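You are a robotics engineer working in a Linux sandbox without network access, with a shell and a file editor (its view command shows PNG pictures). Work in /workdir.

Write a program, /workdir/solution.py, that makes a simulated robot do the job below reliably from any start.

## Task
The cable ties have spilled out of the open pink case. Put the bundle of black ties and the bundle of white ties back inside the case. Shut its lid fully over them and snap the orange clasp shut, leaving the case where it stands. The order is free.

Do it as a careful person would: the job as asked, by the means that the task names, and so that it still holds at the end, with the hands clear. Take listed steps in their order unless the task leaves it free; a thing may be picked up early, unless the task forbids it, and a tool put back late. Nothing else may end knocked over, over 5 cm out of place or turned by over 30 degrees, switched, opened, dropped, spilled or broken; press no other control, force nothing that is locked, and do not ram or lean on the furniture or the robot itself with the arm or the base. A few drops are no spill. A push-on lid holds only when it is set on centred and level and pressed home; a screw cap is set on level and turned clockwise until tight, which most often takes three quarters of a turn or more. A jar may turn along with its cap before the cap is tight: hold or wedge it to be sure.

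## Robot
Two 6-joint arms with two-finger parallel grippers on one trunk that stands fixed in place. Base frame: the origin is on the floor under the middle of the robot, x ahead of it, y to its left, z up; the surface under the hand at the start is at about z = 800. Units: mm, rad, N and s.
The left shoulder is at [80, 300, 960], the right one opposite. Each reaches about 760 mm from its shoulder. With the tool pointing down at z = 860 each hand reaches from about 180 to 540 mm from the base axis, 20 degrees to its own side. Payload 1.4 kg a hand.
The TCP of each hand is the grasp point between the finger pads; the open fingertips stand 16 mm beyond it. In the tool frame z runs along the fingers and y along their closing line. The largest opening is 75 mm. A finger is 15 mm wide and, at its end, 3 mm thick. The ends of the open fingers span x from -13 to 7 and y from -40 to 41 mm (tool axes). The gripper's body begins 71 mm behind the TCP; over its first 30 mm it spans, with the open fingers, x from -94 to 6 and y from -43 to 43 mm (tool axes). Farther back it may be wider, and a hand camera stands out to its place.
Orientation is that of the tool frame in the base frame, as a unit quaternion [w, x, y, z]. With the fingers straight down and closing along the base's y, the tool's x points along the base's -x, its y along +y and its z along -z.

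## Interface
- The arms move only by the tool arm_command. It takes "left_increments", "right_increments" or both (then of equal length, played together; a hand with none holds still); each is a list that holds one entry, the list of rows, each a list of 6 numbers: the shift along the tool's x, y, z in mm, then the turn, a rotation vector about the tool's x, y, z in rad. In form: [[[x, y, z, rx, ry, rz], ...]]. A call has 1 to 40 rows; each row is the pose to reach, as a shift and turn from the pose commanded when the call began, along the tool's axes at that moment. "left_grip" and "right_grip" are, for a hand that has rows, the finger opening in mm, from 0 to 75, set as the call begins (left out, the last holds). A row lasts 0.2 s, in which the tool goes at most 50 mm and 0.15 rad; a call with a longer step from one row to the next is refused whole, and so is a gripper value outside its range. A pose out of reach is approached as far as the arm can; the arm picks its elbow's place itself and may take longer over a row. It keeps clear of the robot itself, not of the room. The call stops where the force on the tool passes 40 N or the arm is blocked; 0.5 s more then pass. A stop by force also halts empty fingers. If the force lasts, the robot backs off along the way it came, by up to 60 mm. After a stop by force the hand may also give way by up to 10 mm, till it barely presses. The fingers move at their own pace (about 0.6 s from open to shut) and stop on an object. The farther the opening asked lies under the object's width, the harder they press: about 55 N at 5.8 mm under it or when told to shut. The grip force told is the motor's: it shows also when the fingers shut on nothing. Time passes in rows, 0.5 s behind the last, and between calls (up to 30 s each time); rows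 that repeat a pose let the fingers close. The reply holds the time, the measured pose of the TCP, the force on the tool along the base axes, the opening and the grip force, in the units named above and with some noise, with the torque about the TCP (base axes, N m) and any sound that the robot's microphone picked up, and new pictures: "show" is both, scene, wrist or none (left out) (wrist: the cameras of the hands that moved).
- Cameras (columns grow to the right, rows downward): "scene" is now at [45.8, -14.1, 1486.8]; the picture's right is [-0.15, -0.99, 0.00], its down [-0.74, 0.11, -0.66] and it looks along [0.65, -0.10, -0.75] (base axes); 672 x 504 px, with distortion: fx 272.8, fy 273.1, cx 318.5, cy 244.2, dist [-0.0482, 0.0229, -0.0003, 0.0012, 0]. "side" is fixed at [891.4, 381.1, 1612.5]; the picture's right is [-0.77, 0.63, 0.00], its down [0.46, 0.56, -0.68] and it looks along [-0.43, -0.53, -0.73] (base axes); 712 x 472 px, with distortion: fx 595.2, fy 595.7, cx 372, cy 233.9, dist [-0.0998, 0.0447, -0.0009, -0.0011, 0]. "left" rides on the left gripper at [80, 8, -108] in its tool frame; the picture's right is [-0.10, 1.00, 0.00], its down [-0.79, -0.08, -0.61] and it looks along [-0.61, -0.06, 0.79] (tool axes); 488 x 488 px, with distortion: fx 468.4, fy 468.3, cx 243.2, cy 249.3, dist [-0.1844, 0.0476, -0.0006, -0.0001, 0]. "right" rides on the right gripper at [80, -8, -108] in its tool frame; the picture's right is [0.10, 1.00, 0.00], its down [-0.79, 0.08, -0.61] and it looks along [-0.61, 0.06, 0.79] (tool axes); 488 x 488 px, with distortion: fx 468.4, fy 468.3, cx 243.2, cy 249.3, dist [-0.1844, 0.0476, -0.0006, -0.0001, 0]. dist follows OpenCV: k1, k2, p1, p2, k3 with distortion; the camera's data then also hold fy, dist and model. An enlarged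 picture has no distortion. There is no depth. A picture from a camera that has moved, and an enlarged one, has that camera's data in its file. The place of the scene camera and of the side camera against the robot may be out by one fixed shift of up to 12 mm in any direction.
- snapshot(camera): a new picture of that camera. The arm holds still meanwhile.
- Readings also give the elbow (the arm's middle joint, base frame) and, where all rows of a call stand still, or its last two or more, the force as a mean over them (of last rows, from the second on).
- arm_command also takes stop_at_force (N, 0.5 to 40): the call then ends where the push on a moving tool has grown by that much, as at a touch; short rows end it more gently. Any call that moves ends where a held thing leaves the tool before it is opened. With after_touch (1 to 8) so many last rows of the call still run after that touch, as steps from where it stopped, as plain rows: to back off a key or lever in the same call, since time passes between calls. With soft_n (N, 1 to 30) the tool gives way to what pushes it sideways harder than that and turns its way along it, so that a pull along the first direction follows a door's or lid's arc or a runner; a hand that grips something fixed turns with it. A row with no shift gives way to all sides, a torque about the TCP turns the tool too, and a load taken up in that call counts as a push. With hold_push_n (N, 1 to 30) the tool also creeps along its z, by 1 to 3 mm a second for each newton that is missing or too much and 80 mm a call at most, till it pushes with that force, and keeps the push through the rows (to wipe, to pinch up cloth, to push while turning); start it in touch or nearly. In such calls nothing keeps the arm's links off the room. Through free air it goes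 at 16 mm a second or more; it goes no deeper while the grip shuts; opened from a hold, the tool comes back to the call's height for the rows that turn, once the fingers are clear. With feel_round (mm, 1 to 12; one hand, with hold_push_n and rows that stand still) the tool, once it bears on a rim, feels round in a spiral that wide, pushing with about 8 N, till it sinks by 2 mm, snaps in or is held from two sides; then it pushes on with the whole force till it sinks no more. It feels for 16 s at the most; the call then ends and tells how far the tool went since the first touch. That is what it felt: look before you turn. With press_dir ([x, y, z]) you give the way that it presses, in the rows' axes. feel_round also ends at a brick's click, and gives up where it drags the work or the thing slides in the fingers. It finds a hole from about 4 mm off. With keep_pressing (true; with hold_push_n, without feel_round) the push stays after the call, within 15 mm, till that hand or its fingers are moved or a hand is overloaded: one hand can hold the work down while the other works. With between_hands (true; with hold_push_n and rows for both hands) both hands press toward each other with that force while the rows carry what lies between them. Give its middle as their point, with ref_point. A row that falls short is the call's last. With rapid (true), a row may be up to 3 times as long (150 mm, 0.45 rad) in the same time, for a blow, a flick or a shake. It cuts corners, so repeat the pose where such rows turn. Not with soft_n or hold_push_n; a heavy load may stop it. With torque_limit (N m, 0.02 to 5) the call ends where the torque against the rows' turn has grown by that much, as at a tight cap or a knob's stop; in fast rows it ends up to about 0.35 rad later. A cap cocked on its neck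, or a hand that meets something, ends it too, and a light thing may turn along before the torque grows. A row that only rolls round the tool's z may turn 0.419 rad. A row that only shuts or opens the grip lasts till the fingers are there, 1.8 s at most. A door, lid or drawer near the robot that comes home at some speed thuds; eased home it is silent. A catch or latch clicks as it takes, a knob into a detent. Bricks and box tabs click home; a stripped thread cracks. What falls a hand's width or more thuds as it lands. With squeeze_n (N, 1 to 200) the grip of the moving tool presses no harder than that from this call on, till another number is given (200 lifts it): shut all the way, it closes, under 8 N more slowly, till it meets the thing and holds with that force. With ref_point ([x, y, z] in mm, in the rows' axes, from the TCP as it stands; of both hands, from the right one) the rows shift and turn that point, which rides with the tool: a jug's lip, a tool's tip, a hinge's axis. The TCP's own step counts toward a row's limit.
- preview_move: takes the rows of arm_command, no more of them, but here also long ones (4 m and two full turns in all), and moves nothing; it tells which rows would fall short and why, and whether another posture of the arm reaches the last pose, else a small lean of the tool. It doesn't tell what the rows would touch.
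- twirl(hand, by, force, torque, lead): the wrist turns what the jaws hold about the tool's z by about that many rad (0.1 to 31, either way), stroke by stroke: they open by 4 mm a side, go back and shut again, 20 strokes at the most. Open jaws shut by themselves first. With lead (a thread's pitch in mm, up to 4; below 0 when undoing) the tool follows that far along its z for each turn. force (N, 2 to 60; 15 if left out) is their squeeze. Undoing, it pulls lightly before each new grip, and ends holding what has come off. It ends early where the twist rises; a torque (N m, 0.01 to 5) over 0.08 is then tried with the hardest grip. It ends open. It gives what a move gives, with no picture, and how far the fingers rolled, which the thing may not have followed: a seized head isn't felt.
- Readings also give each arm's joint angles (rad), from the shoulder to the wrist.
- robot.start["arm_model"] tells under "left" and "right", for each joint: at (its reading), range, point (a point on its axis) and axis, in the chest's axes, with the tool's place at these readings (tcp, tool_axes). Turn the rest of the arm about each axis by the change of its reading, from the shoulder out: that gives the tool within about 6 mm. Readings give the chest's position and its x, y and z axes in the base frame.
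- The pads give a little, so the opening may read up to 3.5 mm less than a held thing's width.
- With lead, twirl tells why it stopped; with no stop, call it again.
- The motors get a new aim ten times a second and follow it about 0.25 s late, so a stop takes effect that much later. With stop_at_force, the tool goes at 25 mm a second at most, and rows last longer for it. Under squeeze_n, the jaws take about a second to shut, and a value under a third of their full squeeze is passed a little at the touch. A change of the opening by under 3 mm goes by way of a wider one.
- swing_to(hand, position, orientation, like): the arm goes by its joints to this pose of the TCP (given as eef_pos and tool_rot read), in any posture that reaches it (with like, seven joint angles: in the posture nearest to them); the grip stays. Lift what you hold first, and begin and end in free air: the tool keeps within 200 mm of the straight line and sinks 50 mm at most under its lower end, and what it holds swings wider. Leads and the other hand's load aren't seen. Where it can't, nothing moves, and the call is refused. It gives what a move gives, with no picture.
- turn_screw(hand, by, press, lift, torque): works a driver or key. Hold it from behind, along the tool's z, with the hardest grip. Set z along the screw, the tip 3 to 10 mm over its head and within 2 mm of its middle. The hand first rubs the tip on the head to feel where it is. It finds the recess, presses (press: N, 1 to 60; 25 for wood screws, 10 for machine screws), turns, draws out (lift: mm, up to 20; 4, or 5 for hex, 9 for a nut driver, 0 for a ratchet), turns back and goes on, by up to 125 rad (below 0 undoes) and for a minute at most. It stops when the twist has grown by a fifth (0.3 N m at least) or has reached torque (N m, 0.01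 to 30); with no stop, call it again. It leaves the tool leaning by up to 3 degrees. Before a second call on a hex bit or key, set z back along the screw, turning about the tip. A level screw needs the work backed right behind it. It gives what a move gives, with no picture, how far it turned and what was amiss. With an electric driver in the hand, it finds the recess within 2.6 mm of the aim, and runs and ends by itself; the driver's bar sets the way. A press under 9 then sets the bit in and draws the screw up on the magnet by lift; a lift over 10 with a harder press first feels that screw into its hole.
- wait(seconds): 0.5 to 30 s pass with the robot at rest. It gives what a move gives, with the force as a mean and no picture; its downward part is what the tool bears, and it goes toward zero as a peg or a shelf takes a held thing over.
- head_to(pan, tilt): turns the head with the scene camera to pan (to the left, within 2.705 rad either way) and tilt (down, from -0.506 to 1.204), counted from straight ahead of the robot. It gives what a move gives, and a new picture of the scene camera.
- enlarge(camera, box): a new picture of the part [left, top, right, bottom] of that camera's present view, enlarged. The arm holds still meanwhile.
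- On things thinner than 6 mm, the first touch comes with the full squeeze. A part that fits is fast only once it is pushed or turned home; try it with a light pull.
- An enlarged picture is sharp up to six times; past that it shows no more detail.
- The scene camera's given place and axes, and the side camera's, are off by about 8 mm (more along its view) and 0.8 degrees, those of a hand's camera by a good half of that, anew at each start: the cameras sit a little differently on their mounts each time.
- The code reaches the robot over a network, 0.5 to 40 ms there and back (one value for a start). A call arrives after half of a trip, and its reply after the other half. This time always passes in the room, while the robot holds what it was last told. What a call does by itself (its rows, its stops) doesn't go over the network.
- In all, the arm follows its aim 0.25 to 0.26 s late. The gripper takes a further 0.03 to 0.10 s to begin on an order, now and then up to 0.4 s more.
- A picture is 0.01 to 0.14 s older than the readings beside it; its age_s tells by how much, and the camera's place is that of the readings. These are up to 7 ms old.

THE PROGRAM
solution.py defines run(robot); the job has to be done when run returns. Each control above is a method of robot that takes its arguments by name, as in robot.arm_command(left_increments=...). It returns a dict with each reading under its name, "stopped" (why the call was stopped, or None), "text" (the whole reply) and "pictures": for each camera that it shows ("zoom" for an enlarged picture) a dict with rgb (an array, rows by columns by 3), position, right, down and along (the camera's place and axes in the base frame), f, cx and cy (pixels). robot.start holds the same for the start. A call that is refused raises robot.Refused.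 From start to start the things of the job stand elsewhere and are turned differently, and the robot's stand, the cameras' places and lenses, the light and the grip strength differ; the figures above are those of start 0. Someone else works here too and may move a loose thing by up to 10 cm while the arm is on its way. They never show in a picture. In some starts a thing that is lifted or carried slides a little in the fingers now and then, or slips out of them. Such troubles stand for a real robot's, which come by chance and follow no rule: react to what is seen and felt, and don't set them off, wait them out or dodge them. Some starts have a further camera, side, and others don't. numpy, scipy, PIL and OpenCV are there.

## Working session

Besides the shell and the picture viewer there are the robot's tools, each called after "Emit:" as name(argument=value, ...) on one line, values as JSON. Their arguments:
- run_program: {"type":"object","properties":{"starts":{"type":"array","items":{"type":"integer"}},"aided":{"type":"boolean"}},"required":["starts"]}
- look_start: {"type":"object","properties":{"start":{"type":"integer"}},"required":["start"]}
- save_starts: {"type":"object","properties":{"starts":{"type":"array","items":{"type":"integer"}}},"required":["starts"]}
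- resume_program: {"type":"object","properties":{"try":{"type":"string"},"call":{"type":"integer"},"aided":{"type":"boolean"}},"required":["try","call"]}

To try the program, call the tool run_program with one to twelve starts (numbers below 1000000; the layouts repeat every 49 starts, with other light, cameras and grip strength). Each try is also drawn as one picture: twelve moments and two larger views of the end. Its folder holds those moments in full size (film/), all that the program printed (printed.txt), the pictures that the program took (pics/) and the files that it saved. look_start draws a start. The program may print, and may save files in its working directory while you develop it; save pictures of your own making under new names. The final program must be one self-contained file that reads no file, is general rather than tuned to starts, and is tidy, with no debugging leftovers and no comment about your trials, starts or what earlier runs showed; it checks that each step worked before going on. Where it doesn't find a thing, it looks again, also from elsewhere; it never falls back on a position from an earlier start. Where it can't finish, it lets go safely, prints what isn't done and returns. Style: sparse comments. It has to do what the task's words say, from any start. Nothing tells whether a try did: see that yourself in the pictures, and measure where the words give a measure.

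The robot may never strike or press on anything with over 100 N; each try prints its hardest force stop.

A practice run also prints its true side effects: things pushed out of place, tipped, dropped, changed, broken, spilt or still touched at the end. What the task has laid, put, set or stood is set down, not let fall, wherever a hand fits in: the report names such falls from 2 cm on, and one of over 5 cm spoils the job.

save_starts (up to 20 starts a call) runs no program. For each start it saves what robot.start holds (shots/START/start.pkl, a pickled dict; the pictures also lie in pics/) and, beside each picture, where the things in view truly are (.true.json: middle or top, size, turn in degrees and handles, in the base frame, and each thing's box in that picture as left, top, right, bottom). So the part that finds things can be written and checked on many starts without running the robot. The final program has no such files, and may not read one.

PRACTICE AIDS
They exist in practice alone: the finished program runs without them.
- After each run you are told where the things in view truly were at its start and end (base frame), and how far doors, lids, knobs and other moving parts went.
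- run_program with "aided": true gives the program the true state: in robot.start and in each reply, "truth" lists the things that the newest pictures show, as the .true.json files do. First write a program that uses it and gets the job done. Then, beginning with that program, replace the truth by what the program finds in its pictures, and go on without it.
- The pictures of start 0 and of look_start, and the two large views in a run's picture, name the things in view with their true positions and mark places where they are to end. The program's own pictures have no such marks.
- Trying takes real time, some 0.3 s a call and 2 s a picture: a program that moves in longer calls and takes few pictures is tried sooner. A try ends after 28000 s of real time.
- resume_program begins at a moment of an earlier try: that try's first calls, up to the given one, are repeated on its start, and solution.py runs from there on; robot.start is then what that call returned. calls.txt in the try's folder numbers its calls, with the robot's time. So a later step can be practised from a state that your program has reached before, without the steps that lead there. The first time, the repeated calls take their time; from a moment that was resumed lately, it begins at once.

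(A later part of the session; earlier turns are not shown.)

```bash
cd /workdir && cat vision.py; cat build.py spy2.py exp10.py sm.py tr.py pic.py
```

```text
import copy
import cv2
import numpy as np
from kin import *


def solve(residual, sigma, scales=(None,), steps=6):
    """Gauss-Newton for offsets from zero with priors sigma; gives them and their covariance.
    Each scale narrows what counts as an inlier; without one, all residuals count and have a spread of 1."""
    sigma = np.asarray(sigma, float)
    x = np.zeros(len(sigma))
    nudges = np.diag(np.clip(sigma, 1e-3, 1.0) * 0.01)
    for scale in scales:
        for _ in range(steps):
            r = residual(x)
            J = np.stack([(residual(x + n) - r) / n.sum() if s else 0 * r for n, s in zip(nudges, sigma)], 1)
            w = 1 / (1 + (r / scale) ** 2) ** 2 / scale ** 2 if scale else np.ones(len(r))
            prior = np.maximum(sigma, 1e-6) ** -2
            cov = np.linalg.inv(J.T @ (J * w[:, None]) + np.diag(prior))
            step = -cov @ (J.T @ (w * r) + prior * x)
            x = x + step
            if np.abs(J @ step).mean() < 0.03 * (scale or 1):
                break
    return x, cov


def search(spans, cost, first, enough=np.inf, seed=None, batch=400):
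    """The cheapest point found in a box, by random trials that gather round the best ones.
    A result that is near enough but not below it is searched for again at more length."""
    rng = np.random.default_rng(0)
    low, high = np.array(spans, float).T
    for count, rounds, shrink in ((first, 5, 0.65), (4000, 14, 0.85)):
        x = rng.uniform(low, high, (count, len(low)))
        if seed is not None:
            x[0] = seed
        c = cost(x)
        for k in range(rounds):
            best = np.argsort(c)[:max(4, int(0.12 * batch * shrink ** (1.6 * k)))]
            step = rng.normal(size=(batch, len(low))) * (rng.random((batch, len(low))) < 0.5) * 0.15 * shrink ** k
            trial = np.clip(x[rng.choice(best, batch)] + step * (high - low), low, high)
            x, c = np.r_[x[best], trial], np.r_[c[best], cost(trial)]
        seed = x[c.argmin()]
        if not enough < c.min() < enough + 100:
            break
    return seed, c.min()


def sample(image, uv):
    uv = uv.astype(np.float32)
    return cv2.remap(image.astype(np.float32), uv[..., 0], uv[..., 1], cv2.INTER_LINEAR)


def ramp(v, low, high):
    return np.clip((v - low) / (high - low), 0, 1)


class View:
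    """A picture with its camera, and its pixels sorted by colour."""

    def __init__(self, pic):
        self.rgb = cv2.GaussianBlur(pic['rgb'].astype(np.float32), (0, 0), 0.7)
        self.size = np.array(self.rgb.shape[1::-1])
        self.p = np.array(pic['position'], float)
        self.R = Rot.from_matrix(np.array([pic['right'], pic['down'], pic['along']], float).T).as_matrix()
        self.K = np.array([[pic['f'], 0, pic['cx']], [0, pic.get('fy', pic['f']), pic['cy']], [0, 0, 1]])
        self.dist = np.array(pic.get('dist', np.zeros(5)), float)
        self.hidden = np.zeros(self.rgb.shape[:2], bool)
        r, g, b = np.moveaxis(self.rgb, -1, 0)
        total = r + g + b + 15
        self.blueness, self.redness, self.yellowness = (b - r) / total, (r - g) / total, (g - b) / total
        self.blue = (self.blueness > 0.125) & (b > g)
        self.warm = (self.redness > 0.06) & (self.blueness < -0.02) & (r > 50)
        self.orange, self.pink = self.warm & (self.yellowness > 0.08), self.warm & (self.yellowness < 0.04)
        self.light = total / (np.median(total[self.blue]) if self.blue.sum() > 500 else 330)

    def moved(self, turn, shift):
        other = copy.copy(self)
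        other.R, other.p = turn @ self.R, self.p + shift
        return other

    def flat(self, uv):
        uv = np.asarray(uv, float).reshape(-1, 1, 2)
        if not len(uv):
            return np.zeros((0, 2))
        return cv2.undistortPointsIter(uv, self.K, self.dist, None, None, (3, 20, 1e-8)).reshape(-1, 2)

    def pixels(self, points):
        c = (np.asarray(points, float) - self.p) @ self.R
        n = c[..., :2] / np.maximum(c[..., 2:], 1.0)
        r2 = np.minimum(dot(n, n), 1.0 if self.dist[0] < -0.12 else 4.0)[..., None]
        k1, k2, p1, p2, k3 = self.dist
        n = n * (1 + r2 * (k1 + r2 * (k2 + r2 * k3)) + 2 * (n @ [p2, p1])[..., None]) + r2 * [p2, p1]
        return np.clip(n * self.K[[0, 1], [0, 1]] + self.K[:2, 2], -9000, 9000)

    def on_plane(self, uv, z):
        n = self.flat(uv)
        rays = np.c_[n, np.ones(len(n))] @ self.R.T
        return self.p + rays * ((z - self.p[2]) / np.minimum(rays[:, 2:], -0.05))

    def covered(self, solids, grow=1):
        mask = np.zeros(self.hidden.shape, np.uint8)
        for v in solids:
            cv2.fillConvexPoly(mask, cv2.convexHull(self.pixels(v).astype(np.int32)), 1)
        return cv2.dilate(mask, np.ones((grow, grow), np.uint8)) > 0

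    def hide(self, solids, grow=9):
        self.hidden = self.hidden | self.covered(solids, grow)


def outline(view, inside, outside, channel):
    """Sub-pixel points where the one mask borders on the other."""
    mask = cv2.morphologyEx(inside.astype(np.uint8), cv2.MORPH_OPEN, np.ones((3, 3), np.uint8))
    rings = [c[:, 0] for c in cv2.findContours(mask, cv2.RETR_LIST, cv2.CHAIN_APPROX_NONE)[0] if len(c) > 60]
    if not rings:
        return np.zeros((0, 2))
    uv = np.concatenate(rings)
    uv = uv[::max(2, len(uv) // 900)]
    soft = cv2.GaussianBlur(mask.astype(np.float32), (0, 0), 1.5)
    normal = -unit(np.stack([cv2.Sobel(soft, -1, *d)[uv[:, 1], uv[:, 0]] for d in ((1, 0), (0, 1))], -1))
    t = np.arange(-4, 4.1, 0.5)
    across = uv[:, None] + normal[:, None] * t[:, None]
    good = (sample(outside, across)[:, -2:].min(1) > 0.5) & (sample(mask, across)[:, 0] > 0.5)
    good &= ~view.hidden[uv[:, 1], uv[:, 0]]
    drop = np.maximum(-np.diff(sample(channel, across), axis=1), 0) ** 2
    offset = drop @ (t[1:] - 0.25) / (drop.sum(1) + 1e-6)
    return view.flat((uv + normal * offset[:, None])[good])


def outside_by(solids, R, t, points):
    """Signed distance of picture points from the joint silhouette of convex solids."""
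    best = np.full(len(points), np.inf)
    for v in solids:
        c = v @ R.T + t
        n = c[:, :2] / np.maximum(c[:, 2:], 5)
        hull = n[cv2.convexHull((n * 1000).astype(np.float32), returnPoints=False)[:, 0]]
        edge = np.roll(hull, -1, 0) - hull
        normal = unit(edge[:, ::-1] * [1, -1])
        best = np.minimum(best, (points @ normal.T - dot(hull, normal)).max(1))
    return best


def block(xs, ys, zs):
    return np.array([(x, y, z) for x in xs for y in ys for z in zs], float)


def slab(half_x, half_y, zs, radius, bevels):
    a = np.linspace(0, np.pi / 2, 4)
    layers = ((zs[0], bevels[0]), (zs[0] + bevels[0], 0), (zs[1] - bevels[1], 0), (zs[1], bevels[1]))
    return np.concatenate([np.c_[sx * (half_x - radius + (radius - inset) * np.cos(a)),
                                 sy * (half_y - radius + (radius - inset) * np.sin(a)), z + 0 * a]
                           for z, inset in layers for sx in (-1, 1) for sy in (-1, 1)])


class Case:
    """The case's own frame: origin on the table under its middle, x toward the clasp, y toward the lid's hinge."""
    HINGE = np.array([0.0, 58.0, 36.0])
    PIVOT = np.array([98.0, 0.0, 16.0])
    LID_OPEN, CLASP_OPEN = np.radians([110, 70])
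    BODY = [slab(95, 55, (0, 36), 12, (4.7, 1.3)), block((-64, -36), (56, 60), (34, 38)),
            block((36, 64), (56, 60), (34, 38))]
    LID = [slab(96.5, 56.5, (36.4, 44.6), 3.4, (1.7, 1.7)), block((-17.5, 17.5), (-68.5, -50), (38.6, 43.4)),
           block((90, 103.6), (-14.8, 14.8), (37.4, 42.1))]
    CLASP = [block((96, 100), (-16, 16), (14, 18)), block((98, 108), (-12.7, 12.7), (18.8, 19.6)),
             block((105.5, 107.8), (-12.6, 12.6), (19.6, 47)), block((98.4, 111.6), (-12.7, 12.7), (43.6, 47))]

    def __init__(self, xy, yaw, lid=LID_OPEN, clasp=CLASP_OPEN):
        self.p, self.yaw, self.lid, self.clasp = np.array([xy[0], xy[1], TABLE]), yaw, lid, clasp
        self.R = rot([0, 0, yaw])

    def changed(self, x):
        return Case(self.p[:2] + x[:2], self.yaw + x[2], self.lid + x[3], self.clasp + x[4])

    def world(self, v):
        return np.asarray(v, float) @ self.R.T + self.p

    def local(self, v):
        return (v - self.p) @ self.R

    def covers(self, v):
        return (np.abs(self.local(v)[..., :2]) < [95, 54]).all(-1)

    def on_lid(self, v, angle=None):
        turn = rot([-(self.lid if angle is None else angle), 0, 0])
        return self.world((np.asarray(v, float) - self.HINGE) @ turn.T + self.HINGE)

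    def on_clasp(self, v, angle=None):
        turn = rot(np.multiply.outer(self.clasp if angle is None else angle, [0, 1, 0]))
        return self.world((turn @ (np.asarray(v, float) - self.PIVOT)[..., None])[..., 0] + self.PIVOT)

    def pink(self):
        return [self.world(v) for v in self.BODY] + [self.on_lid(v) for v in self.LID]

    def orange(self):
        return [self.on_clasp(v) for v in self.CLASP]


class Fit:
    """The case's outline fitted to a picture. camera: how far its turn and place may be off; loose: likewise the
    case's place, turn, lid and clasp. Holds the corrected view and case, and how much outline (mm) agrees."""

    def __init__(self, view, case, camera, loose, scales=(12, 4, 1.2)):
        r, g, b = np.moveaxis(view.rgb, -1, 0)
        rim = outline(view, view.warm, view.blue, r - b)
        seam = outline(view, view.orange, view.warm & ~view.orange, g - b)
        distance = np.linalg.norm(case.p - view.p)

        def residual(x):
            seen, c = view.moved(rot(x[:3]), x[3:6]), case.changed(x[6:])
            R, t = seen.R.T, -seen.R.T @ seen.p
            clasp = outside_by(c.orange(), R, t, np.r_[rim, seam])
            return distance * np.r_[np.minimum(outside_by(c.pink(), R, t, rim), clasp[:len(rim)]), clasp[len(rim):]]

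        near = np.abs(residual(np.zeros(11))) < 6 * scales[0]
        rim, seam = rim[near[:len(rim)]], seam[near[len(rim):]]
        self.view, self.case, self.length, self.share = view, case, 0, 0.0
        if len(rim) >= 30:
            sigma = [camera[0]] * 3 + [camera[1]] * 3 + [loose[0], *loose]
            x, cov = solve(residual, sigma, scales)
            others = [x[10], *np.linspace(0, Case.CLASP_OPEN, 15) - case.clasp]
            best = others[np.argmin([np.minimum(np.abs(residual(np.r_[x[:10], a])), 3).sum() for a in others])]
            if abs(best - x[10]) > 0.1:
                case = case.changed([0, 0, 0, 0, best])
                x, cov = solve(residual, sigma, scales)
            miss = np.abs(residual(x))[:len(rim)]
            self.view, self.case, self.cov = view.moved(rot(x[:3]), x[3:6]), case.changed(x[6:]), cov
            self.length = 4 * len(np.unique(np.floor(rim[miss < 1.5] * distance / 4), axis=0))
            self.share = (miss < 1.5).sum() / max(1, (miss < 25).sum())
        self.good = self.length > 170 and self.share > 0.55


def guess_cases(view, lids):
    """Rough poses of the case, best first, from the largest pink patch."""
    pink = cv2.morphologyEx((view.pink & (view.light > 0.45)).astype(np.uint8), cv2.MORPH_OPEN, np.ones((5, 5), np.uint8))
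    count, labels, stats, _ = cv2.connectedComponentsWithStats(cv2.dilate(pink, np.ones((11, 11), np.uint8)))
    if count < 2:
        return []
    patch = (labels == 1 + np.argmax(stats[1:, 4])) & (pink > 0)
    middle = view.on_plane(np.argwhere(patch).mean(0)[::-1], TABLE + 40)[0]
    clasp = cv2.morphologyEx(view.orange.astype(np.uint8), cv2.MORPH_OPEN, np.ones((3, 3), np.uint8)) > 0
    found = []
    for lid in lids:
        for yaw in np.radians(np.arange(0, 360, 10)):
            case = Case(middle, yaw, lid)
            for _ in range(2):
                mask = view.covered(case.pink())
                if mask.any():
                    shift = middle - view.on_plane(np.argwhere(mask).mean(0)[::-1], TABLE + 40)[0]
                    case = Case(case.p + shift, yaw, lid)
            mask = view.covered(case.pink())
            reach = view.covered([case.world(block((90, 135), (-25, 25), (0, 45)))])
            found.append(((mask & patch).sum() / (mask | patch).sum() + 0.05 * ((reach & clasp).sum() > 15), case))
    return [c for score, c in sorted(found, key=lambda f: -f[0]) if score > 0.4]


FINGER_RIM = np.array([(7.7, 6.5, -5), (7.7, 2.7, 16), (7.7, 0, 16), (-3, 0, 16), (-21, 0, -4)])


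def fingertips(view, tcp, R, gap):
    """Where the two fingertips show in a hand camera's picture; None if they do not stand out."""
    grad = np.stack([cv2.Sobel(view.rgb, -1, 1, 0), cv2.Sobel(view.rgb, -1, 0, 1)], -1) / 8
    shifts = np.stack(np.meshgrid(np.arange(-45, 46.0), np.arange(-45, 46.0)), -1)
    found = []
    for side in (-1, 1):
        corners = view.pixels(tcp + ((FINGER_RIM + [0, gap / 2, 0]) * [1, side, 1]) @ R.T)
        score, count = 0, 0
        for a, b in zip(corners, corners[1:]):
            normal = unit((b - a)[::-1] * [1, -1])
            strength = np.tanh(np.linalg.norm(grad @ normal, axis=-1) / 25)
            strength -= 0.5 * np.tanh(np.linalg.norm(grad @ unit(b - a), axis=-1) / 25)
            for uv in np.linspace(a, b, int(np.linalg.norm(b - a) / 2) + 3)[1:-1]:
                score, count = score + sample(strength, shifts + uv), count + 1
        fine = cv2.resize(score / count, None, fx=5, fy=5, interpolation=cv2.INTER_CUBIC)
        if fine.max() < 0.3:
            return None
        found.append(corners[2] + (np.array(np.unravel_index(fine.argmax(), fine.shape))[::-1] - 2) / 5 - 45)
    return view.flat(found)


class Bundle:
    HALF = 69.5

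    def __init__(self, p, yaw, pitch=0.0, score=1.0):
        self.p, self.yaw, self.pitch, self.score = np.array(p, float), yaw, pitch, score
        self.R = turn(2, yaw) @ turn(1, pitch)

    def points(self):
        return self.p + np.outer(np.linspace(-self.HALF, self.HALF, 7), self.R[:, 0])


def resting(case, x):
    """Middles and pitches of bundles that lie over (x, y, yaw): on the table, in the case or on its rim."""
    s = np.linspace(-Bundle.HALF, Bundle.HALF, 20)
    line = np.c_[x[:, :2], 0 * x[:, 0]][:, None] + s[:, None] * turn(2, x[:, 2])[:, None, :, 0]
    inside = case.covers(line)
    crossing = np.diff(inside, axis=1)
    rim = np.pad(crossing, ((0, 0), (1, 0))) & (s > 0) | np.pad(crossing, ((0, 0), (0, 1))) & (s < 0)
    ground = np.where(rim, 42, 6 + 3 * inside)
    slopes = (ground[:, None, 10:] - ground[:, :10, None]) / (s[10:] - s[:10, None])
    heights = (ground[:, :10, None] - slopes * s[:10, None]).reshape(len(x), -1)
    return np.c_[x[:, :2], TABLE + heights.max(1)], -np.arctan(slopes.reshape(len(x), -1)[np.arange(len(x)), heights.argmax(1)])


def bundle_weights(s, t, flare=7.5):
    """For places along and across a bundle: how much each counts as the bundle, and as the strip on either side."""
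    out = np.maximum(np.abs(t) - (5.0 + flare * np.abs(s) / Bundle.HALF), np.abs(s) - Bundle.HALF)
    ring = ramp(out, 1, 5) * ramp(out, 14, 10)
    return [(w / w.sum()).astype(np.float32) for w in (ramp(out, 1, -1), ring * (t > 0), ring * (t < 0))]


def find_bundle(view, case, colour, centre, radius, allowed=None):
    """The best match for a bundle of that colour, with bare table or case round it, within radius of centre."""
    tint, light = (0.16, (0.85, 0.6)) if colour == 'black' else (0.11, (0.85, 1.15))
    plain = ramp(np.abs(view.redness), tint, 0.65 * tint) * ramp(view.yellowness, 0.2, 0.1) * ramp(view.blueness, 0.19, 0.11)
    like = plain * ramp(view.light, *light)
    bare = np.maximum(ramp(view.blueness, 0.09, 0.14), view.warm) * (1 - like)
    blur = 1.3 * view.K[0, 0] / np.linalg.norm(np.r_[centre[:2], TABLE] - view.p)
    evidence = cv2.GaussianBlur((2 * np.dstack([like, bare, bare]) - 1) * ~view.hidden[..., None], (0, 0), blur)

    def score(ties, left, right):
        return 0.5 * ties + 0.4 * np.minimum(left, right) + 0.1 * np.maximum(left, right)

    def square(half):
        return np.meshgrid(*[3.0 * np.arange(-(half // 3), half // 3 + 1)] * 2)

    x, y = square(radius + 90)
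    grid = np.stack([x + centre[0], y + centre[1], 0 * x + TABLE + 7], -1)
    tops, grid = cv2.split(sample(evidence, view.pixels(grid))), grid[30:-30, 30:-30]
    (x, y), yaws = square(90), np.radians(np.arange(0, 180, 6))
    scores = np.array([score(*[cv2.matchTemplate(top, w, cv2.TM_CCORR) for top, w in zip(tops, bundle_weights(
        x * np.cos(yaw) + y * np.sin(yaw), y * np.cos(yaw) - x * np.sin(yaw)))]) for yaw in yaws])
    if allowed:
        scores[:, ~allowed(grid)] = -1
    k, i, j = np.unravel_index(scores.argmax(), scores.shape)
    rough = np.r_[grid[i, j, :2], yaws[k]]
    spots = block(np.arange(-82, 83, 4), np.arange(-24, 25, 3), (0,))

    def refined(flare, rise):
        weights = np.transpose(bundle_weights(*spots.T[:2], flare))

        def cost(x):
            p, pitch = resting(case, x)
            seen = sample(evidence, view.pixels(p[:, None] + rise * UP + spots @ np.swapaxes(turn(2, x[:, 2]) @ turn(1, pitch), 1, 2)))
            return (0.03 + 0.05 * rise) * (p[:, 2] > TABLE + 12) - score(*(seen * weights).sum(1).T)

        x, c = search(rough[:, None] + np.outer([30, 30, 0.3], [-1, 1]), cost, 1500, seed=rough)
        p, pitch = resting(case, x[None])
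        return Bundle(p[0], x[2], pitch[0], -c)

    flat = refined(7.5, 0)
    on_edge = refined(2, 7) if 0.3 < flat.score < 0.75 else flat
    return on_edge if on_edge.score > flat.score + 0.05 else flat
import sys,re
mods=sys.argv[1:]
head=[];body=[]
for m in mods:
    L=open(m+'.py').read().split('\n'); keep=[]
    for l in L:
        if re.match(r'from \w+ import \*',l): continue
        if re.match(r'(import|from) ',l):
            if l not in head: head.append(l)
            continue
        keep.append(l)
    body.append('\n'.join(keep).strip('\n'))
std=sorted(h for h in head if h.split()[1] in('copy','itertools','math','time','pickle','collections'))
rest=sorted((h for h in head if h not in std),key=lambda h:(h.startswith('from'),h))
doc=open('doc.txt').read() if 'task' in mods else ''
open('solution.py','w').write(doc+'\n'.join(std)+'\n\n'+'\n'.join(rest)+'\n\n'+'\n\n\n'.join(body)+'\n')
import pickle
np.set_printoptions(suppress=True,linewidth=200,precision=2)
class Spy:
    def __init__(s,robot):
        s.r=robot; s.start=robot.start; s.Refused=robot.Refused; s.T={}; s.n=0; s.log=[('start',{},robot.start)]; s.note(robot.start); s.T0=dict(s.T)
    def note(s,o):
        for t in o.get('truth',[]): s.T[t['name']]=t
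    def __getattr__(s,name):
        def f(**kw):
            o=getattr(s.r,name)(**kw); s.n+=1; s.note(o); s.log.append((name,kw,o)); s.o=o
            extra={k:v for k,v in o.items() if ('sound' in k or 'heard' in k or 'reach' in k)}
            if extra or o.get('stopped'): log('   !!',o.get('stopped'),extra)
            return o
        return f
    def state(s):
        if 'pink case' not in s.T0: return ''
        T=s.T; c=T['pink case']; c0=s.T0['pink case']
        return 'case d%s dyaw %s tilt %s lid %s clasp %s'%(np.array(c['centre'])-c0['centre'],c['yaw']-c0['yaw'],c['tilt'],T['pink case lid']['now'],T.get('orange case clasp',{}).get('now'))
    def bundle(s,colour):
        if 'pink case' not in s.T or colour+' cable tie bundle' not in s.T: return ''
        c=s.T['pink case']; t=s.T[colour+' cable tie bundle']; case=Case(c['centre'],np.radians(c['yaw']))
        return 'TRUE %s yaw %d tilt %s'%(case.local(np.array(t['centre'])).round(),(t['yaw']-c['yaw']+90)%180-90,t.get('tilt'))
    def in_hand(s,arm,colour,middle,axes):
        t=s.T.get(colour+' cable tie bundle')
        if not t: return ''
        p,R=arm.pose(); A=R@axes
        return 'INHAND %s yaw %d tilt %s'%(((np.array(t['centre'])-p-R@middle)@A).round(),(t['yaw']-np.degrees(np.arctan2(A[1,0],A[0,0]))+90)%180-90,t.get('tilt'))
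    def save(s): pickle.dump(s.log,open('log.pkl','wb'))
SPY=[]
def log(*a): print('#%d'%SPY[0].n,*a,file=LOG,flush=True)
LOG=open('log.txt','w')
def run(robot):
    S=Spy(robot); SPY.append(S)
    try: main(S)
    finally: S.save()
import sys,glob,re,os
for d in sorted(glob.glob(f'runs/{sys.argv[1]}_start*'),key=os.path.getmtime):
    if not os.path.exists(d+'/log.txt'): continue
    out=[]
    for l in open(d+'/log.txt'):
        w=l.split()
        if w[1]=='gripped': out.append('G%.0f'%float(w[2]))
        elif w[1]=='exact': out.append('c%.0f'%float(w[-1]))
        elif w[1]=='after': out.append(w[2])
        elif w[1]=='release': out.append('R')
        elif w[1]=='in' and float(w[3])>0.06: out.append('inplace'+w[3])
        elif w[1]=='look' and w[2]=='case' and 'None' in l: out.append('nofit'+w[0])
        elif w[1]=='look' and w[2]=='for' and float(w[-1])<0.55: out.append('?')
        elif w[1]=='lid': out.append('lid%.0f'%float(w[2]))
        elif w[1]=='share': out.append('share'+w[2]+w[3][0]+('!' if w[4]=='None' else ''))
        elif w[1]=='hook': out.append('h(%s,%.1f)'%(w[-2],float(w[-1])))
        elif w[1]=='clasp' and w[2]!='in': out.append('cl%.0f'%float(w[3]))
        elif w[1]=='clasp': out.append('S%.0f'%float(w[4]))
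        elif w[1]=='slide': out.append('sl')
        elif w[1]=='!!': out.append('['+w[0]+(' '.join(w[2:14]) if w[2]!='None' else ' '.join(w[3:])[:60].replace("{'heard': ",'').strip("}'"))+']')
    print(d[5:],' '.join(out),open(d+'/printed.txt').read().strip()[:60] if os.path.exists(d+'/printed.txt') else '')
import pickle,sys,numpy as np
np.set_printoptions(suppress=True,linewidth=200,precision=1)
L=pickle.load(open(f'runs/{sys.argv[1]}/log.pkl','rb'))
a,b=int(sys.argv[2]),int(sys.argv[3])
for i,(name,kw,o) in enumerate(L):
    if not a<=i<=b: continue
    T={t['name']:t for t in o.get('truth',[])}
    s='%3d %-11s'%(i,name[:11])
    for side in('left','right'):
        if side+'_increments' in kw:
            s+=' %s n%2d %s gap %2.0f F%s'%(side[0],len(kw[side+'_increments'][0]),np.array(o[side+'_eef_pos']).round(),o[side+'_finger_gap'],np.array(o[side+'_contact_force']).round())
    for n,k in(('pink case','C'),('black cable tie bundle','B'),('white cable tie bundle','W')):
        if n in T: s+=' %s%s %d'%(k,np.array(T[n]['centre']).round(),T[n]['yaw'])
    if 'pink case lid' in T: s+=' lid %s'%T['pink case lid']['now']
    if 'orange case clasp' in T: s+=' cl %s'%T['orange case clasp']['now']
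    print(s,o.get('stopped') or '')
import pickle,sys,cv2,numpy as np
from mont import mont
ims=[];lab=[]
for a in sys.argv[3:]:
    run,ns=a.split(':'); L=pickle.load(open(f'runs/{run}/log.pkl','rb'))
    for n in ns.split(','):
        P=L[int(n)][2]['pictures']; im=list(P.values())[0]['rgb'][...,::-1].copy(); ims.append(cv2.resize(im,None,fx=488/im.shape[0],fy=488/im.shape[0])); lab.append(run[9:]+'#'+n)
mont(ims,'v/pic.png',int(sys.argv[1]),float(sys.argv[2]),lab)
```

```bash
cd /workdir && python3 sm.py 038; python3 sm.py 037; python3 sm.py 034; python3 tr.py 038_start36 76 135; grep -n "" runs/038_start36/log.txt | tail -50
```

```text
038_start60 c3 G25 R c7 G25 R [#81thud] lid-0 share5l cl72 h(5,0.6) cl5 h(2,0.6) cl1 S1 
038_start26 c4 G25 R c6 G24 R [#79thud] lid0 share12r cl70 h(11,1.2) cl12 h(3,0.6) cl1 S-0 
038_start45 c4 G0 c4 G25 R c7 G25 R [#88thud] lid0 share5l share6l cl72 h(4,0.6) cl13 h(3,0.0) cl1 S1 
038_start37 c7 G25 R c10 G26 R [#71thud] lid-0 share5l share6l cl71 h(4,0.6) cl7 h(2,0.4) cl1 S1 
038_start34 c2 G25 R c8 G26 inplace0.095 R [#68thud] lid0 share3l share4l cl71 h(3,0.6) cl15 h(2,0.6) cl1 h(2,0.4) cl1 S0 
038_start67 c3 G25 R c3 G25 R [#65thud] lid0 share5l share5l cl70 h(4,0.6) [#93{'left hand out of reach, approached as far as the arm can':] [#94{'left hand out of reach, approached as far as the arm can':] cl0 cl13 h(3,0.5) [#98{'left hand out of reach, approached as far as the arm can':] [#99{'left hand out of reach, approached as far as the arm can':] cl14 h(6,0.6) [#103{'left hand out of reach, approached as far as the arm can':] [#104{'left hand out of reach, approached as far as the arm can':] cl14 h(6,0.0) [#108{'left hand out of reach, approached as far as the arm can':] [#109{'left hand out of reach, approached as far as the arm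 can':] cl13 S14 share5r cl14 h(2,0.6) cl-4 S1 
038_start41 c6 G25 R c13 G25 R [#72thud] lid0 share4l share4l cl70 h(4,0.6) cl0 h(3,0.6) cl2 h(6,0.6) cl2 S1 
038_start17 c7 G0 c6 G25 R c11 G25 R [#95thud] lid0 share6l cl70 h(4,0.6) cl15 h(3,0.5) cl0 h(3,0.2) cl2 S1 
038_start39 c4 G25 R c5 G25 R lid105 lid104 [#86thud] lid0 share6l share6l cl71 h(5,0.5) cl6 h(3,0.0) cl7 h(6,0.0) cl3 h(7,0.0) cl0 S0 
038_start27 c1 G25 R c7 G25 R [#64thud] lid0 share9r share9l cl74 h(26,0.7) [#88{'left hand out of reach, approached as far as the arm can':] [#90stopped in row 4 (left hand): the arm was blocked (hand on] cl74 cl73 h(33,0.7) [#94{'left hand out of reach, approached as far as the arm can':] cl72 h(42,0.7) [#99{'left hand out of reach, approached as far as the arm can':] cl71 S69 share8r cl71 h(9,1.0) cl0 h(2,0.5) [#139stopped in row 19 (left hand): the arm was blocked (hand on] cl0 cl20 h(7,0.6) cl2 h(5,0.6) cl3 h(6,0.5) cl2 S2 
038_start36 c7 G25 inplace0.075 R c7 G25 inplace0.088 R [#76thud] lid0 share6l cl71 h(3,0.6) cl25 h(3,0.0) cl50 h(6,0.2) cl57 h(8,0.1) cl55 S66 share9l cl67 h(3,0.6) cl23 h(3,0.2) cl57 h(6,0.5) cl71 h(31,0.6) cl53 h(60,0.3) cl72 S71 sl sl share28r! cl73 h(4,0.3) cl21 h(3,0.0) cl14 h(7,0.0) cl10 h(10,0.0) cl2 S1 sl 
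038_start21 c4 G25 R c13 G26 R lid0 share4l cl70 h(3,0.6) [#90{'left hand out of reach, approached as far as the arm can':] cl70 h(7,0.6) [#95{'left hand out of reach, approached as far as the arm can':] [#96{'left hand out of reach, approached as far as the arm can':] [#97{'left hand out of reach, approached as far as the arm can':] cl70 [#98{'left hand out of reach, approached as far as the arm can':] cl70 [#99{'left hand out of reach, approached as far as the arm can':] cl70 h(6,0.0) cl70 S74 share4l cl71 h(3,0.6) [#128{'left hand out of reach, approached as far as the arm can':] cl70 h(7,0.0) cl71 h(7,0.6) [#145{'left hand out of reach, approached as far as the arm can':] cl72 S74 sl sl share4l cl72 h(3,0.6) [#176{'left hand out of reach, approached as far as the arm can':] cl72 h(7,0.1) [#181{'left hand out of reach, approached as far as the arm can':] cl73 h(7,0.6) [#186{'left hand out of reach, approached as far as the arm can':] cl71 S74 share4l cl73 h(3,0.6) [#206{'left hand out of reach, approached as far as the arm can':] cl72 h(9,0.6) cl1 h(6,0.0) cl29 h(6,0.0) [#229{'left hand out of reach, approached as far as the arm can':] cl14 h(6,0.0) [#234{'left hand out of reach, approached as far as the arm can':] cl22 S1 sl sl 
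037_start8 c3 G25 R c4 G25 R [#69thud] lid-0 share5r share5r cl72 h(3,0.6) cl1 h(3,0.0) cl1 S1 
037_start9 c4 G25 R c14 G25 R [#74thud] lid0 share10l share9r cl70 h(7,0.9) cl10 h(1,0.6) cl1 S2 
037_start3 c4 G25 R c8 G25 R [#65thud] lid-0 share8r share8r cl70 h(6,0.9) cl1 h(2,0.6) [#99{'right hand out of reach, approached as far as the arm can] cl2 S-0 
037_start7 c3 G25 R c7 G24 R [#75thud] lid0 share4l cl71 h(3,0.6) cl1 h(2,0.3) cl1 S1 
037_start16 c8 G25 R c6 G0 c8 G25 inplace0.085 R lid1 share6r cl71 h(3,0.6) cl17 h(3,0.0) cl2 h(3,0.0) cl1 S0 
037_start2 c3 G25 R c6 G25 R lid-0 share6l share5l cl72 h(4,0.6) [#107{'left hand out of reach, approached as far as the arm can':] cl0 [#108{'left hand out of reach, approached as far as the arm can':] cl0 cl19 h(3,0.5) cl1 h(3,0.2) cl1 S1 
037_start10 c5 G25 R c5 G25 R [#68thud] lid0 share6l share6l cl71 h(3,0.6) cl3 h(3,0.0) [#102{'left hand out of reach, approached as far as the arm can':] cl3 h(5,0.0) cl1 S2 
037_start12 c2 G25 R c9 G25 R [#63thud] lid-0 share4l share3l cl70 h(3,0.6) cl8 h(2,0.5) cl1 S1 
037_start14 c4 G25 R c6 G25 R lid0 share3l share4l cl71 h(3,0.6) cl57 h(3,0.6) cl38 h(3,0.6) [#116{'left hand out of reach, approached as far as the arm can':] cl0 [#117{'left hand out of reach, approached as far as the arm can':] cl0 [#118{'left hand out of reach, approached as far as the arm can':] cl0 h(2,0.3) [#119{'left hand out of reach, approached as far as the arm can':] [#120{'left hand out of reach, approached as far as the arm can':] [#121{'left hand out of reach, approached as far as the arm can':] cl0 cl1 S1 
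037_start11 c3 G25 R c8 G25 R [#80thud] lid-0 share5l [#91{'left hand out of reach, approached as far as the arm can':] cl76 [#92{'left hand out of reach, approached as far as the arm can':] cl76 [#93{'left hand out of reach, approached as far as the arm can':] cl76 h(5,0.4) [#94{'left hand out of reach, approached as far as the arm can':] [#96{'left hand out of reach, approached as far as the arm can':] cl76 [#97{'left hand out of reach, approached as far as the arm can':] cl76 cl72 h(8,0.3) [#101{'left hand out of reach, approached as far as the arm can':] [#103{'left hand out of reach, approached as far as the arm can':] cl72 [#104{'left hand out of reach, approached as far as the arm can':] cl72 [#105{'left hand out of reach, approached as far as the arm can':] cl72 h(8,0.6) cl1 h(6,0.5) [#118{'left hand out of reach, approached as far as the arm can':] [#119{'left hand out of reach, approached as far as the arm can':] cl1 S1 
037_start6 c2 G25 R c10 G0 c6 G25 R [#91thud] lid-0 share4l cl71 h(4,0.6) cl1 h(2,0.4) cl2 h(5,0.6) cl1 S1 
034_start48 c4 G25 R c16 G26 R [#77thud] lid0 share4r cl72 h(3,0.6) cl6 h(2,0.3) cl1 S1 
034_start5 c6 G25 R c13 G25 R [#81thud] lid1 share14r cl71 h(9,0.7) cl12 h(3,0.6) cl2 S1 
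034_start42 c5 G25 R draw c10 G25 R lid1 share26r cl70 h(24,1.3) cl12 h(4,0.6) cl3 S3 
034_start13 c6 G25 R draw c8 G25 R [#83thud] lid0 share8l cl72 h(7,0.6) cl1 h(3,0.6) cl1 S-0 
034_start15 c4 G0 c4 G25 R c10 G25 R [#83thud] lid1 share21r share21r cl42 h(9,1.2) cl71 h(26,1.3) cl2 h(9,0.6) cl1 S1 
034_start35 c3 G0 c4 G25 R c12 G25 R [#80thud] lid0 share21r share21r cl72 h(19,1.8) cl71 h(14,1.8) cl23 h(4,0.8) cl1 h(2,0.6) cl1 S1 
034_start31 c5 G25 R c11 G25 [#44stopped in row 7 (right hand): the held thing left the tool;] c5 G11 ? ? c6 G11 c4 G11 c5 G11 ? ? ? ? c4 G11 ? ? Stopped: the white bundle is not in the case. Not done: putt
034_start1 c6 G25 R ? draw c11 G26 R [#103thud] lid-0 share9r cl73 h(9,0.6) cl7 h(3,0.6) cl1 S0 
 76 arm_command r n 8 [622.  16. 848.] gap  0 F[5. 3. 0.] C[653. -20. 818.] 169 B[660.   2. 810.] 173 W[647. -42. 810.] -11 lid 0.5 cl 70.0 
 77 arm_command r n 3 [623.  16. 847.] gap  0 F[-1. -1.  2.] C[653. -20. 818.] 169 B[660.   2. 810.] 173 W[647. -42. 810.] -11 lid -0.0 cl 70.0 
 78 arm_command r n 4 [623.  19. 895.] gap  0 F[-2. -0. -2.] C[653. -20. 818.] 169 B[660.   2. 810.] 173 W[647. -42. 810.] -11 lid -0.0 cl 70.0 
 79 arm_command r n25 [ 255. -434. 1078.] gap  0 F[2. 1. 1.] C[653. -20. 818.] 169 B[660.   2. 810.] 173 W[647. -42. 810.] -11 lid -0.0 cl 70.0 
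 80 head_to     C[653. -20. 818.] 169 B[660.   2. 810.] 173 W[647. -42. 810.] -11 lid -0.0 cl 70.0 
 81 enlarge     C[653. -20. 818.] 169 B[660.   2. 810.] 173 W[647. -42. 810.] -11 lid -0.0 cl 70.0 
 82 arm_command r n29 [665. -28. 898.] gap  0 F[-12.  -6.  -1.] C[653. -20. 818.] 169 B[660.   2. 810.] 173 W[647. -42. 810.] -11 lid -0.0 cl 70.0 
 83 arm_command r n 3 [664. -29. 865.] gap  0 F[-11.  -6.   1.] C[653. -20. 818.] 169 B[660.   2. 810.] 173 W[647. -42. 810.] -11 lid -0.0 cl 70.0 
 84 arm_command r n 4 [664. -30. 852.] gap  0 F[-2. -1.  1.] C[653. -20. 818.] 169 B[660.   2. 810.] 173 W[647. -42. 810.] -11 lid -0.0 cl 70.0 
 85 arm_command r n 1 [664. -29. 851.] gap  0 F[-7. -4.  1.] C[653. -20. 818.] 169 B[660.   2. 810.] 173 W[647. -42. 810.] -11 lid -0.0 cl 70.0 
 86 arm_command r n 7 [666. -28. 849.] gap  0 F[-4. -2.  4.] C[653. -20. 818.] 169 B[660.   2. 810.] 173 W[647. -42. 810.] -11 lid -0.0 cl 70.0 
 87 arm_command l n26 [ 511.  119. 1000.] gap 75 F[1. 0. 2.] C[653. -20. 818.] 169 B[660.   2. 810.] 173 W[647. -42. 810.] -11 lid -0.0 cl 70.0 
 88 wait        C[653. -20. 818.] 169 B[660.   2. 810.] 173 W[647. -42. 810.] -11 lid -0.0 cl 70.0 
 89 snapshot    C[653. -20. 818.] 169 B[660.   2. 810.] 173 W[647. -42. 810.] -11 lid -0.0 cl 70.0 
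 90 arm_command l n12 [494.  14. 862.] gap  0 F[-5.  4.  2.] C[653. -20. 818.] 169 B[660.   2. 810.] 173 W[647. -42. 810.] -11 lid -0.0 cl 70.0 
 91 arm_command l n 3 [505.   8. 837.] gap  0 F[-4.  3.  2.] C[653. -20. 818.] 169 B[660.   2. 810.] 173 W[647. -42. 810.] -11 lid -0.0 cl 70.0 
 92 arm_command l n 1 [505.   7. 834.] gap  0 F[-5.  3.  3.] C[653. -20. 818.] 169 B[660.   2. 810.] 173 W[647. -42. 810.] -11 lid -0.0 cl 70.0 
 93 arm_command l n 3 [510.   3. 827.] gap  0 F[-3.  2.  3.] C[658. -22. 818.] 170 B[665.   0. 810.] 173 W[652. -44. 810.] -10 lid -0.0 cl 70.0 
 94 arm_command l n 1 [510.   3. 826.] gap  0 F[-4.  4.  2.] C[659. -22. 818.] 170 B[666.   0. 810.] 173 W[653. -44. 810.] -10 lid -0.0 cl 70.0 
 95 arm_command l n25 [520.   2. 844.] gap  0 F[ 4. -4. -1.] C[665. -24. 818.] 171 B[672.  -2. 810.] 174 W[660. -46. 810.] -10 lid -0.0 cl 23.9 
 96 arm_command l n 2 [505.  12. 876.] gap  0 F[ 2. -3. -2.] C[665. -24. 818.] 171 B[672.  -2. 810.] 174 W[660. -46. 810.] -10 lid -0.0 cl 23.9 
 97 arm_command l n14 [523. 126. 995.] gap 75 F[-8.  4. -3.] C[665. -24. 818.] 171 B[672.  -2. 810.] 174 W[660. -46. 810.] -10 lid -0.0 cl 23.9 
 98 wait        C[665. -24. 818.] 171 B[672.  -2. 810.] 174 W[660. -46. 810.] -10 lid -0.0 cl 23.9 
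 99 snapshot    C[665. -24. 818.] 171 B[672.  -2. 810.] 174 W[660. -46. 810.] -10 lid -0.0 cl 23.9 
100 arm_command l n14 [517.   8. 883.] gap  0 F[-5.  4.  2.] C[665. -24. 818.] 171 B[672.  -2. 810.] 174 W[660. -46. 810.] -10 lid -0.0 cl 24.0 
101 arm_command l n 3 [525.   3. 857.] gap  0 F[-5.  3.  1.] C[665. -24. 818.] 171 B[672.  -2. 810.] 174 W[660. -46. 810.] -10 lid -0.0 cl 24.0 
102 arm_command l n 3 [530.  -1. 849.] gap  0 F[-5.  3.  2.] C[672. -26. 818.] 171 B[678.  -3. 810.] 175 W[666. -47. 810.] -9 lid -0.0 cl 34.1 
103 arm_command l n 1 [530.  -1. 845.] gap  0 F[-5.  2.  2.] C[673. -26. 818.] 171 B[679.  -3. 810.] 175 W[668. -48. 810.] -9 lid -0.0 cl 41.6 
104 arm_command l n16 [534.   1. 843.] gap  0 F[ 5. -2. -2.] C[686. -28. 818.] 171 B[692.  -5. 810.] 175 W[681. -50. 810.] -9 lid -0.0 cl 49.0 
105 arm_command l n 2 [519.   9. 875.] gap  0 F[ 3. -3. -3.] C[686. -28. 818.] 171 B[692.  -5. 810.] 175 W[681. -50. 810.] -9 lid -0.0 cl 49.0 
106 arm_command l n12 [545. 118. 963.] gap 75 F[-2.  3. -3.] C[686. -28. 818.] 171 B[692.  -5. 810.] 175 W[681. -50. 810.] -9 lid -0.0 cl 49.0 
107 wait        C[686. -28. 818.] 171 B[692.  -5. 810.] 175 W[681. -50. 810.] -9 lid -0.0 cl 49.0 
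108 snapshot    C[686. -28. 818.] 171 B[692.  -5. 810.] 175 W[681. -50. 810.] -9 lid -0.0 cl 49.0 
109 arm_command l n16 [526.  13. 865.] gap  0 F[-2.  2.  3.] C[686. -28. 818.] 171 B[692.  -5. 810.] 175 W[681. -50. 810.] -9 lid -0.0 cl 49.0 
110 arm_command l n 3 [539.   6. 841.] gap  0 F[-4.  3.  2.] C[686. -28. 818.] 171 B[692.  -5. 810.] 175 W[681. -50. 810.] -9 lid -0.0 cl 49.0 
111 arm_command l n 3 [542.   3. 828.] gap  0 F[-5.  2.  2.] C[690. -29. 818.] 172 B[696.  -6. 810.] 175 W[685. -51. 810.] -8 lid -0.0 cl 70.0 
112 arm_command l n 1 [543.   3. 829.] gap  0 F[-4.  3.  1.] C[691. -29. 818.] 172 B[697.  -6. 810.] 175 W[686. -51. 810.] -8 lid -0.0 cl 69.5 
113 arm_command l n24 [553.  -9. 845.] gap  0 F[ 5. -3. -2.] C[708. -35. 818.] 175 B[713. -12. 810.] 178 W[704. -57. 810.] -5 lid -0.0 cl 56.6 
114 arm_command l n 2 [537.  -0. 880.] gap  0 F[ 5. -3. -2.] C[708. -35. 818.] 175 B[713. -12. 810.] 178 W[704. -57. 810.] -5 lid -0.0 cl 56.6 
115 arm_command l n16 [ 580.  122. 1003.] gap 74 F[-0.  0.  0.] C[708. -35. 818.] 175 B[713. -12. 810.] 178 W[704. -57. 810.] -5 lid -0.0 cl 56.6 
116 wait        C[708. -35. 818.] 175 B[713. -12. 810.] 178 W[704. -57. 810.] -5 lid -0.0 cl 56.6 
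117 snapshot    C[708. -35. 818.] 175 B[713. -12. 810.] 178 W[704. -57. 810.] -5 lid -0.0 cl 56.6 
118 arm_command l n39 [545. -30. 866.] gap  0 F[-3.  3.  3.] C[708. -35. 818.] 175 B[713. -12. 810.] 178 W[704. -57. 810.] -5 lid -0.0 cl 56.7 
119 arm_command l n 3 [561. -29. 844.] gap  0 F[-3.  1.  5.] C[708. -35. 818.] 175 B[713. -12. 810.] 178 W[704. -57. 810.] -5 lid -0.0 cl 56.7 
120 arm_command l n 1 [561. -29. 844.] gap  0 F[-5.  4.  4.] C[708. -35. 818.] 175 B[713. -12. 810.] 178 W[704. -57. 810.] -5 lid -0.0 cl 56.7 
121 arm_command l n 3 [567. -30. 836.] gap  0 F[-5.  3.  3.] C[715. -34. 818.] 176 B[719. -11. 810.] 180 W[711. -57. 810.] -4 lid -0.0 cl 70.0 
122 arm_command l n 1 [568. -30. 836.] gap  0 F[-3.  1.  5.] C[716. -34. 818.] 176 B[719. -11. 810.] 180 W[712. -57. 810.] -4 lid -0.0 cl 70.0 
123 arm_command l n24 [578. -17. 845.] gap  0 F[ 4. -3. -3.] C[734. -31. 818.] 174 B[739.  -8. 810.] 177 W[729. -54. 810.] -6 lid -0.0 cl 64.7 
124 arm_command l n 1 [557. -18. 876.] gap  0 F[ 5. -4. -4.] C[734. -31. 818.] 174 B[739.  -8. 810.] 177 W[729. -54. 810.] -6 lid -0.0 cl 64.7 
125 arm_command l n15 [479.   8. 904.] gap 75 F[-7.  2.  4.] C[734. -31. 818.] 174 B[739.  -8. 810.] 177 W[729. -54. 810.] -6 lid -0.0 cl 64.7 
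126 wait        C[734. -31. 818.] 174 B[739.  -8. 810.] 177 W[729. -54. 810.] -6 lid -0.0 cl 64.7 
127 snapshot    C[734. -31. 818.] 174 B[739.  -8. 810.] 177 W[729. -54. 810.] -6 lid -0.0 cl 64.7 
128 arm_command l n22 [ 255.  433. 1078.] gap 75 F[ 1. -1. -2.] C[734. -31. 818.] 174 B[739.  -8. 810.] 177 W[729. -54. 810.] -6 lid -0.0 cl 64.8 
129 arm_command r n 4 [667. -27. 896.] gap  0 F[ 9.  4. -0.] C[734. -31. 818.] 174 B[739.  -8. 810.] 177 W[729. -54. 810.] -6 lid -0.0 cl 64.8 
130 arm_command r n27 [ 255. -433. 1079.] gap  0 F[ 2. -0.  4.] C[734. -31. 818.] 174 B[739.  -8. 810.] 177 W[729. -54. 810.] -6 lid -0.0 cl 64.8 
131 head_to     C[734. -31. 818.] 174 B[739.  -8. 810.] 177 W[729. -54. 810.] -6 lid -0.0 cl 64.8 
132 enlarge     C[734. -31. 818.] 174 B[739.  -8. 810.] 177 W[729. -54. 810.] -6 lid -0.0 cl 64.8 
133 arm_command r n27 [699. -51. 898.] gap  0 F[-14.  -4.   0.] C[734. -31. 818.] 174 B[739.  -8. 810.] 177 W[729. -54. 810.] -6 lid -0.0 cl 64.8 
134 arm_command r n 3 [697. -50. 864.] gap  0 F[-2. -1.  2.] C[734. -31. 818.] 174 B[739.  -8. 810.] 177 W[729. -54. 810.] -6 lid -0.0 cl 64.8 
135 arm_command r n 1 [699. -50. 865.] gap  0 F[-3. -2.  2.] C[734. -31. 818.] 174 B[739.  -8. 810.] 177 W[729. -54. 810.] -6 lid -0.0 cl 64.8 
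54:#127 clasp 1.0 55.31102746162882 case d[ 81. -10.   0.] dyaw 5.0 tilt 0 lid -0.0 clasp 64.7
55:#132 survey black [707.29 -88.88 806.  ] 0.25
56:#132 survey white [675.77 322.12 806.  ] 0.27
57:#132 clasp in survey 66.09481028139979 case d[ 81. -10.   0.] dyaw 5.0 tilt 0 lid -0.0 clasp 64.8
58:#132 share 9 left [27.19 12.86  1.06  0.25 -0.03]
59:#141 look case 688 0.99 [-1.2  1.7  0. ] [-0.9 66.9] gaze -0.83
60:#141 clasp 1.12 66.88469430621642 case d[ 81. -10.   0.] dyaw 5.0 tilt 0 lid -0.0 clasp 64.8
61:#141 hook [12.    0.77  0.    1.73 -0.05] 3 0.5978293381598405
62:#153 look case 604 0.98 [16.8 -3.7  0. ] [-0.1 22.9] gaze -0.83
63:#153 clasp 0.56 22.931204059076006 case d[ 99. -13.   0.] dyaw 7.0 tilt 0 lid -0.0 clasp 21.8
64:#153 hook [11.97  1.04  0.   -0.39  0.36] 3 0.19958065010828197
65:#162 look case 432 0.99 [16.7 -6.2  0. ] [ 1.2 57.4] gaze -0.76
66:#162 clasp 0.71 57.39666678848451 case d[120. -16.   0.] dyaw 9.0 tilt 0 lid -0.0 clasp 56.9
67:#162 hook [12.    1.   -0.23  1.89  1.13] 6 0.48342014607766376
68:#172 look case 628 1.0 [22.7 -1.9  0. ] [-0.7 70.7] gaze -0.84
69:#172 clasp 1.35 70.71773110268786 case d[139. -20.   0.] dyaw -347.0 tilt 0 lid -0.0 clasp 70.0
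70:#172 hook [12.    1.1   0.02 -1.78  0.35] 31 0.5997391024338147
71:#184 look case 336 1.0 [18.  2.  0.] [ 1.  53.5] gaze -0.73
72:#184 clasp 1.24 53.49912697332679 case d[164. -15.   0.] dyaw -343.0 tilt 0 lid -0.0 clasp 51.4
73:#184 hook [12.    1.1  -0.39  1.87  0.2 ] 60 0.2833789385246012
74:#196 look case 628 1.0 [13.8  5.5  0. ] [-0.7 72.4] gaze -0.82
75:#196 clasp 1.91 72.43183656460859 case d[172. -13.   0.] dyaw -343.0 tilt 0 lid -0.0 clasp 70.0
76:#201 survey black [ 549.87 -233.29  806.  ] 0.22
77:#201 survey white [675.77 322.13 806.  ] 0.27
78:#201 clasp in survey 70.97729620760282 case d[172. -13.   0.] dyaw -343.0 tilt 0 lid -0.0 clasp 70.0
79:#201 slide [24.3 -6.   0. ] case d[172. -13.   0.] dyaw -343.0 tilt 0 lid -0.0 clasp 70.0
80:#201 plan_shove left [-38.11  20.     1.08  -0.1    1.85] 1.9
81:#213 survey black [ 549.87 -233.29  806.  ] 0.22
82:#213 survey white [675.8  322.15 806.  ] 0.27
83:#213 slide [-1.8 -1.8  0. ] case d[198. -18.   0.] dyaw -344.0 tilt 0 lid -0.0 clasp 70.0
84:#213 share 28 right None
85:#216 look case 660 1.0 [ 2.  -6.5  0. ] [-0.4 72.6] gaze -0.77
86:#216 clasp 1.46 72.56673194739366 case d[198. -18.   0.] dyaw -344.0 tilt 0 lid -0.0 clasp 70.0
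87:#216 hook [12.    1.1  -0.1  -1.56 -0.43] 4 0.33621600742478724
88:#225 look case 600 0.99 [ 7.1 -2.2  0. ] [-0.7 21.4] gaze -0.81
89:#225 clasp 0.49 21.350536586241933 case d[206. -16.   0.] dyaw -344.0 tilt 0 lid -0.0 clasp 19.7
90:#225 hook [12.    1.03  0.   -1.87  0.06] 3 0.0
91:#234 look case 588 0.93 [4.6 0.3 0. ] [-0.1 14. ] gaze -0.74
92:#234 clasp 0.69 13.964358918270182 case d[210. -16.   0.] dyaw -344.0 tilt 0 lid -0.0 clasp 12.4
93:#234 hook [11.51  1.1  -0.02 -1.75  0.56] 7 0.0
94:#244 look case 588 0.93 [3.8 1.2 0. ] [-0.6  9.7] gaze -0.74
95:#244 clasp 0.72 9.682308011465047 case d[214. -15.   0.] dyaw -344.0 tilt 0 lid -0.0 clasp 7.7
96:#244 hook [12.    1.1  -0.49  1.9  -1.2 ] 10 0.0
97:#254 look case 508 0.92 [3.4 6.2 0. ] [0.5 1.6] gaze -0.67
98:#254 clasp 0.59 1.604065567589333 case d[218. -14.   0.] dyaw -345.0 tilt 0 lid -0.0 clasp 0.0
99:#257 survey black [ 550.02 -233.33  806.  ] 0.21
100:#257 survey white [675.8  322.15 806.  ] 0.27
101:#257 clasp in survey 0.8597455787826869 case d[218. -14.   0.] dyaw -345.0 tilt 0 lid -0.0 clasp 0.0
102:#257 slide [-217.3   13.2    0. ] case d[218. -14.   0.] dyaw -345.0 tilt 0 lid -0.0 clasp 0.0
103:#257 plan_shove left [42.    8.07  1.1  -0.13  1.9 ] 1681.5
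```

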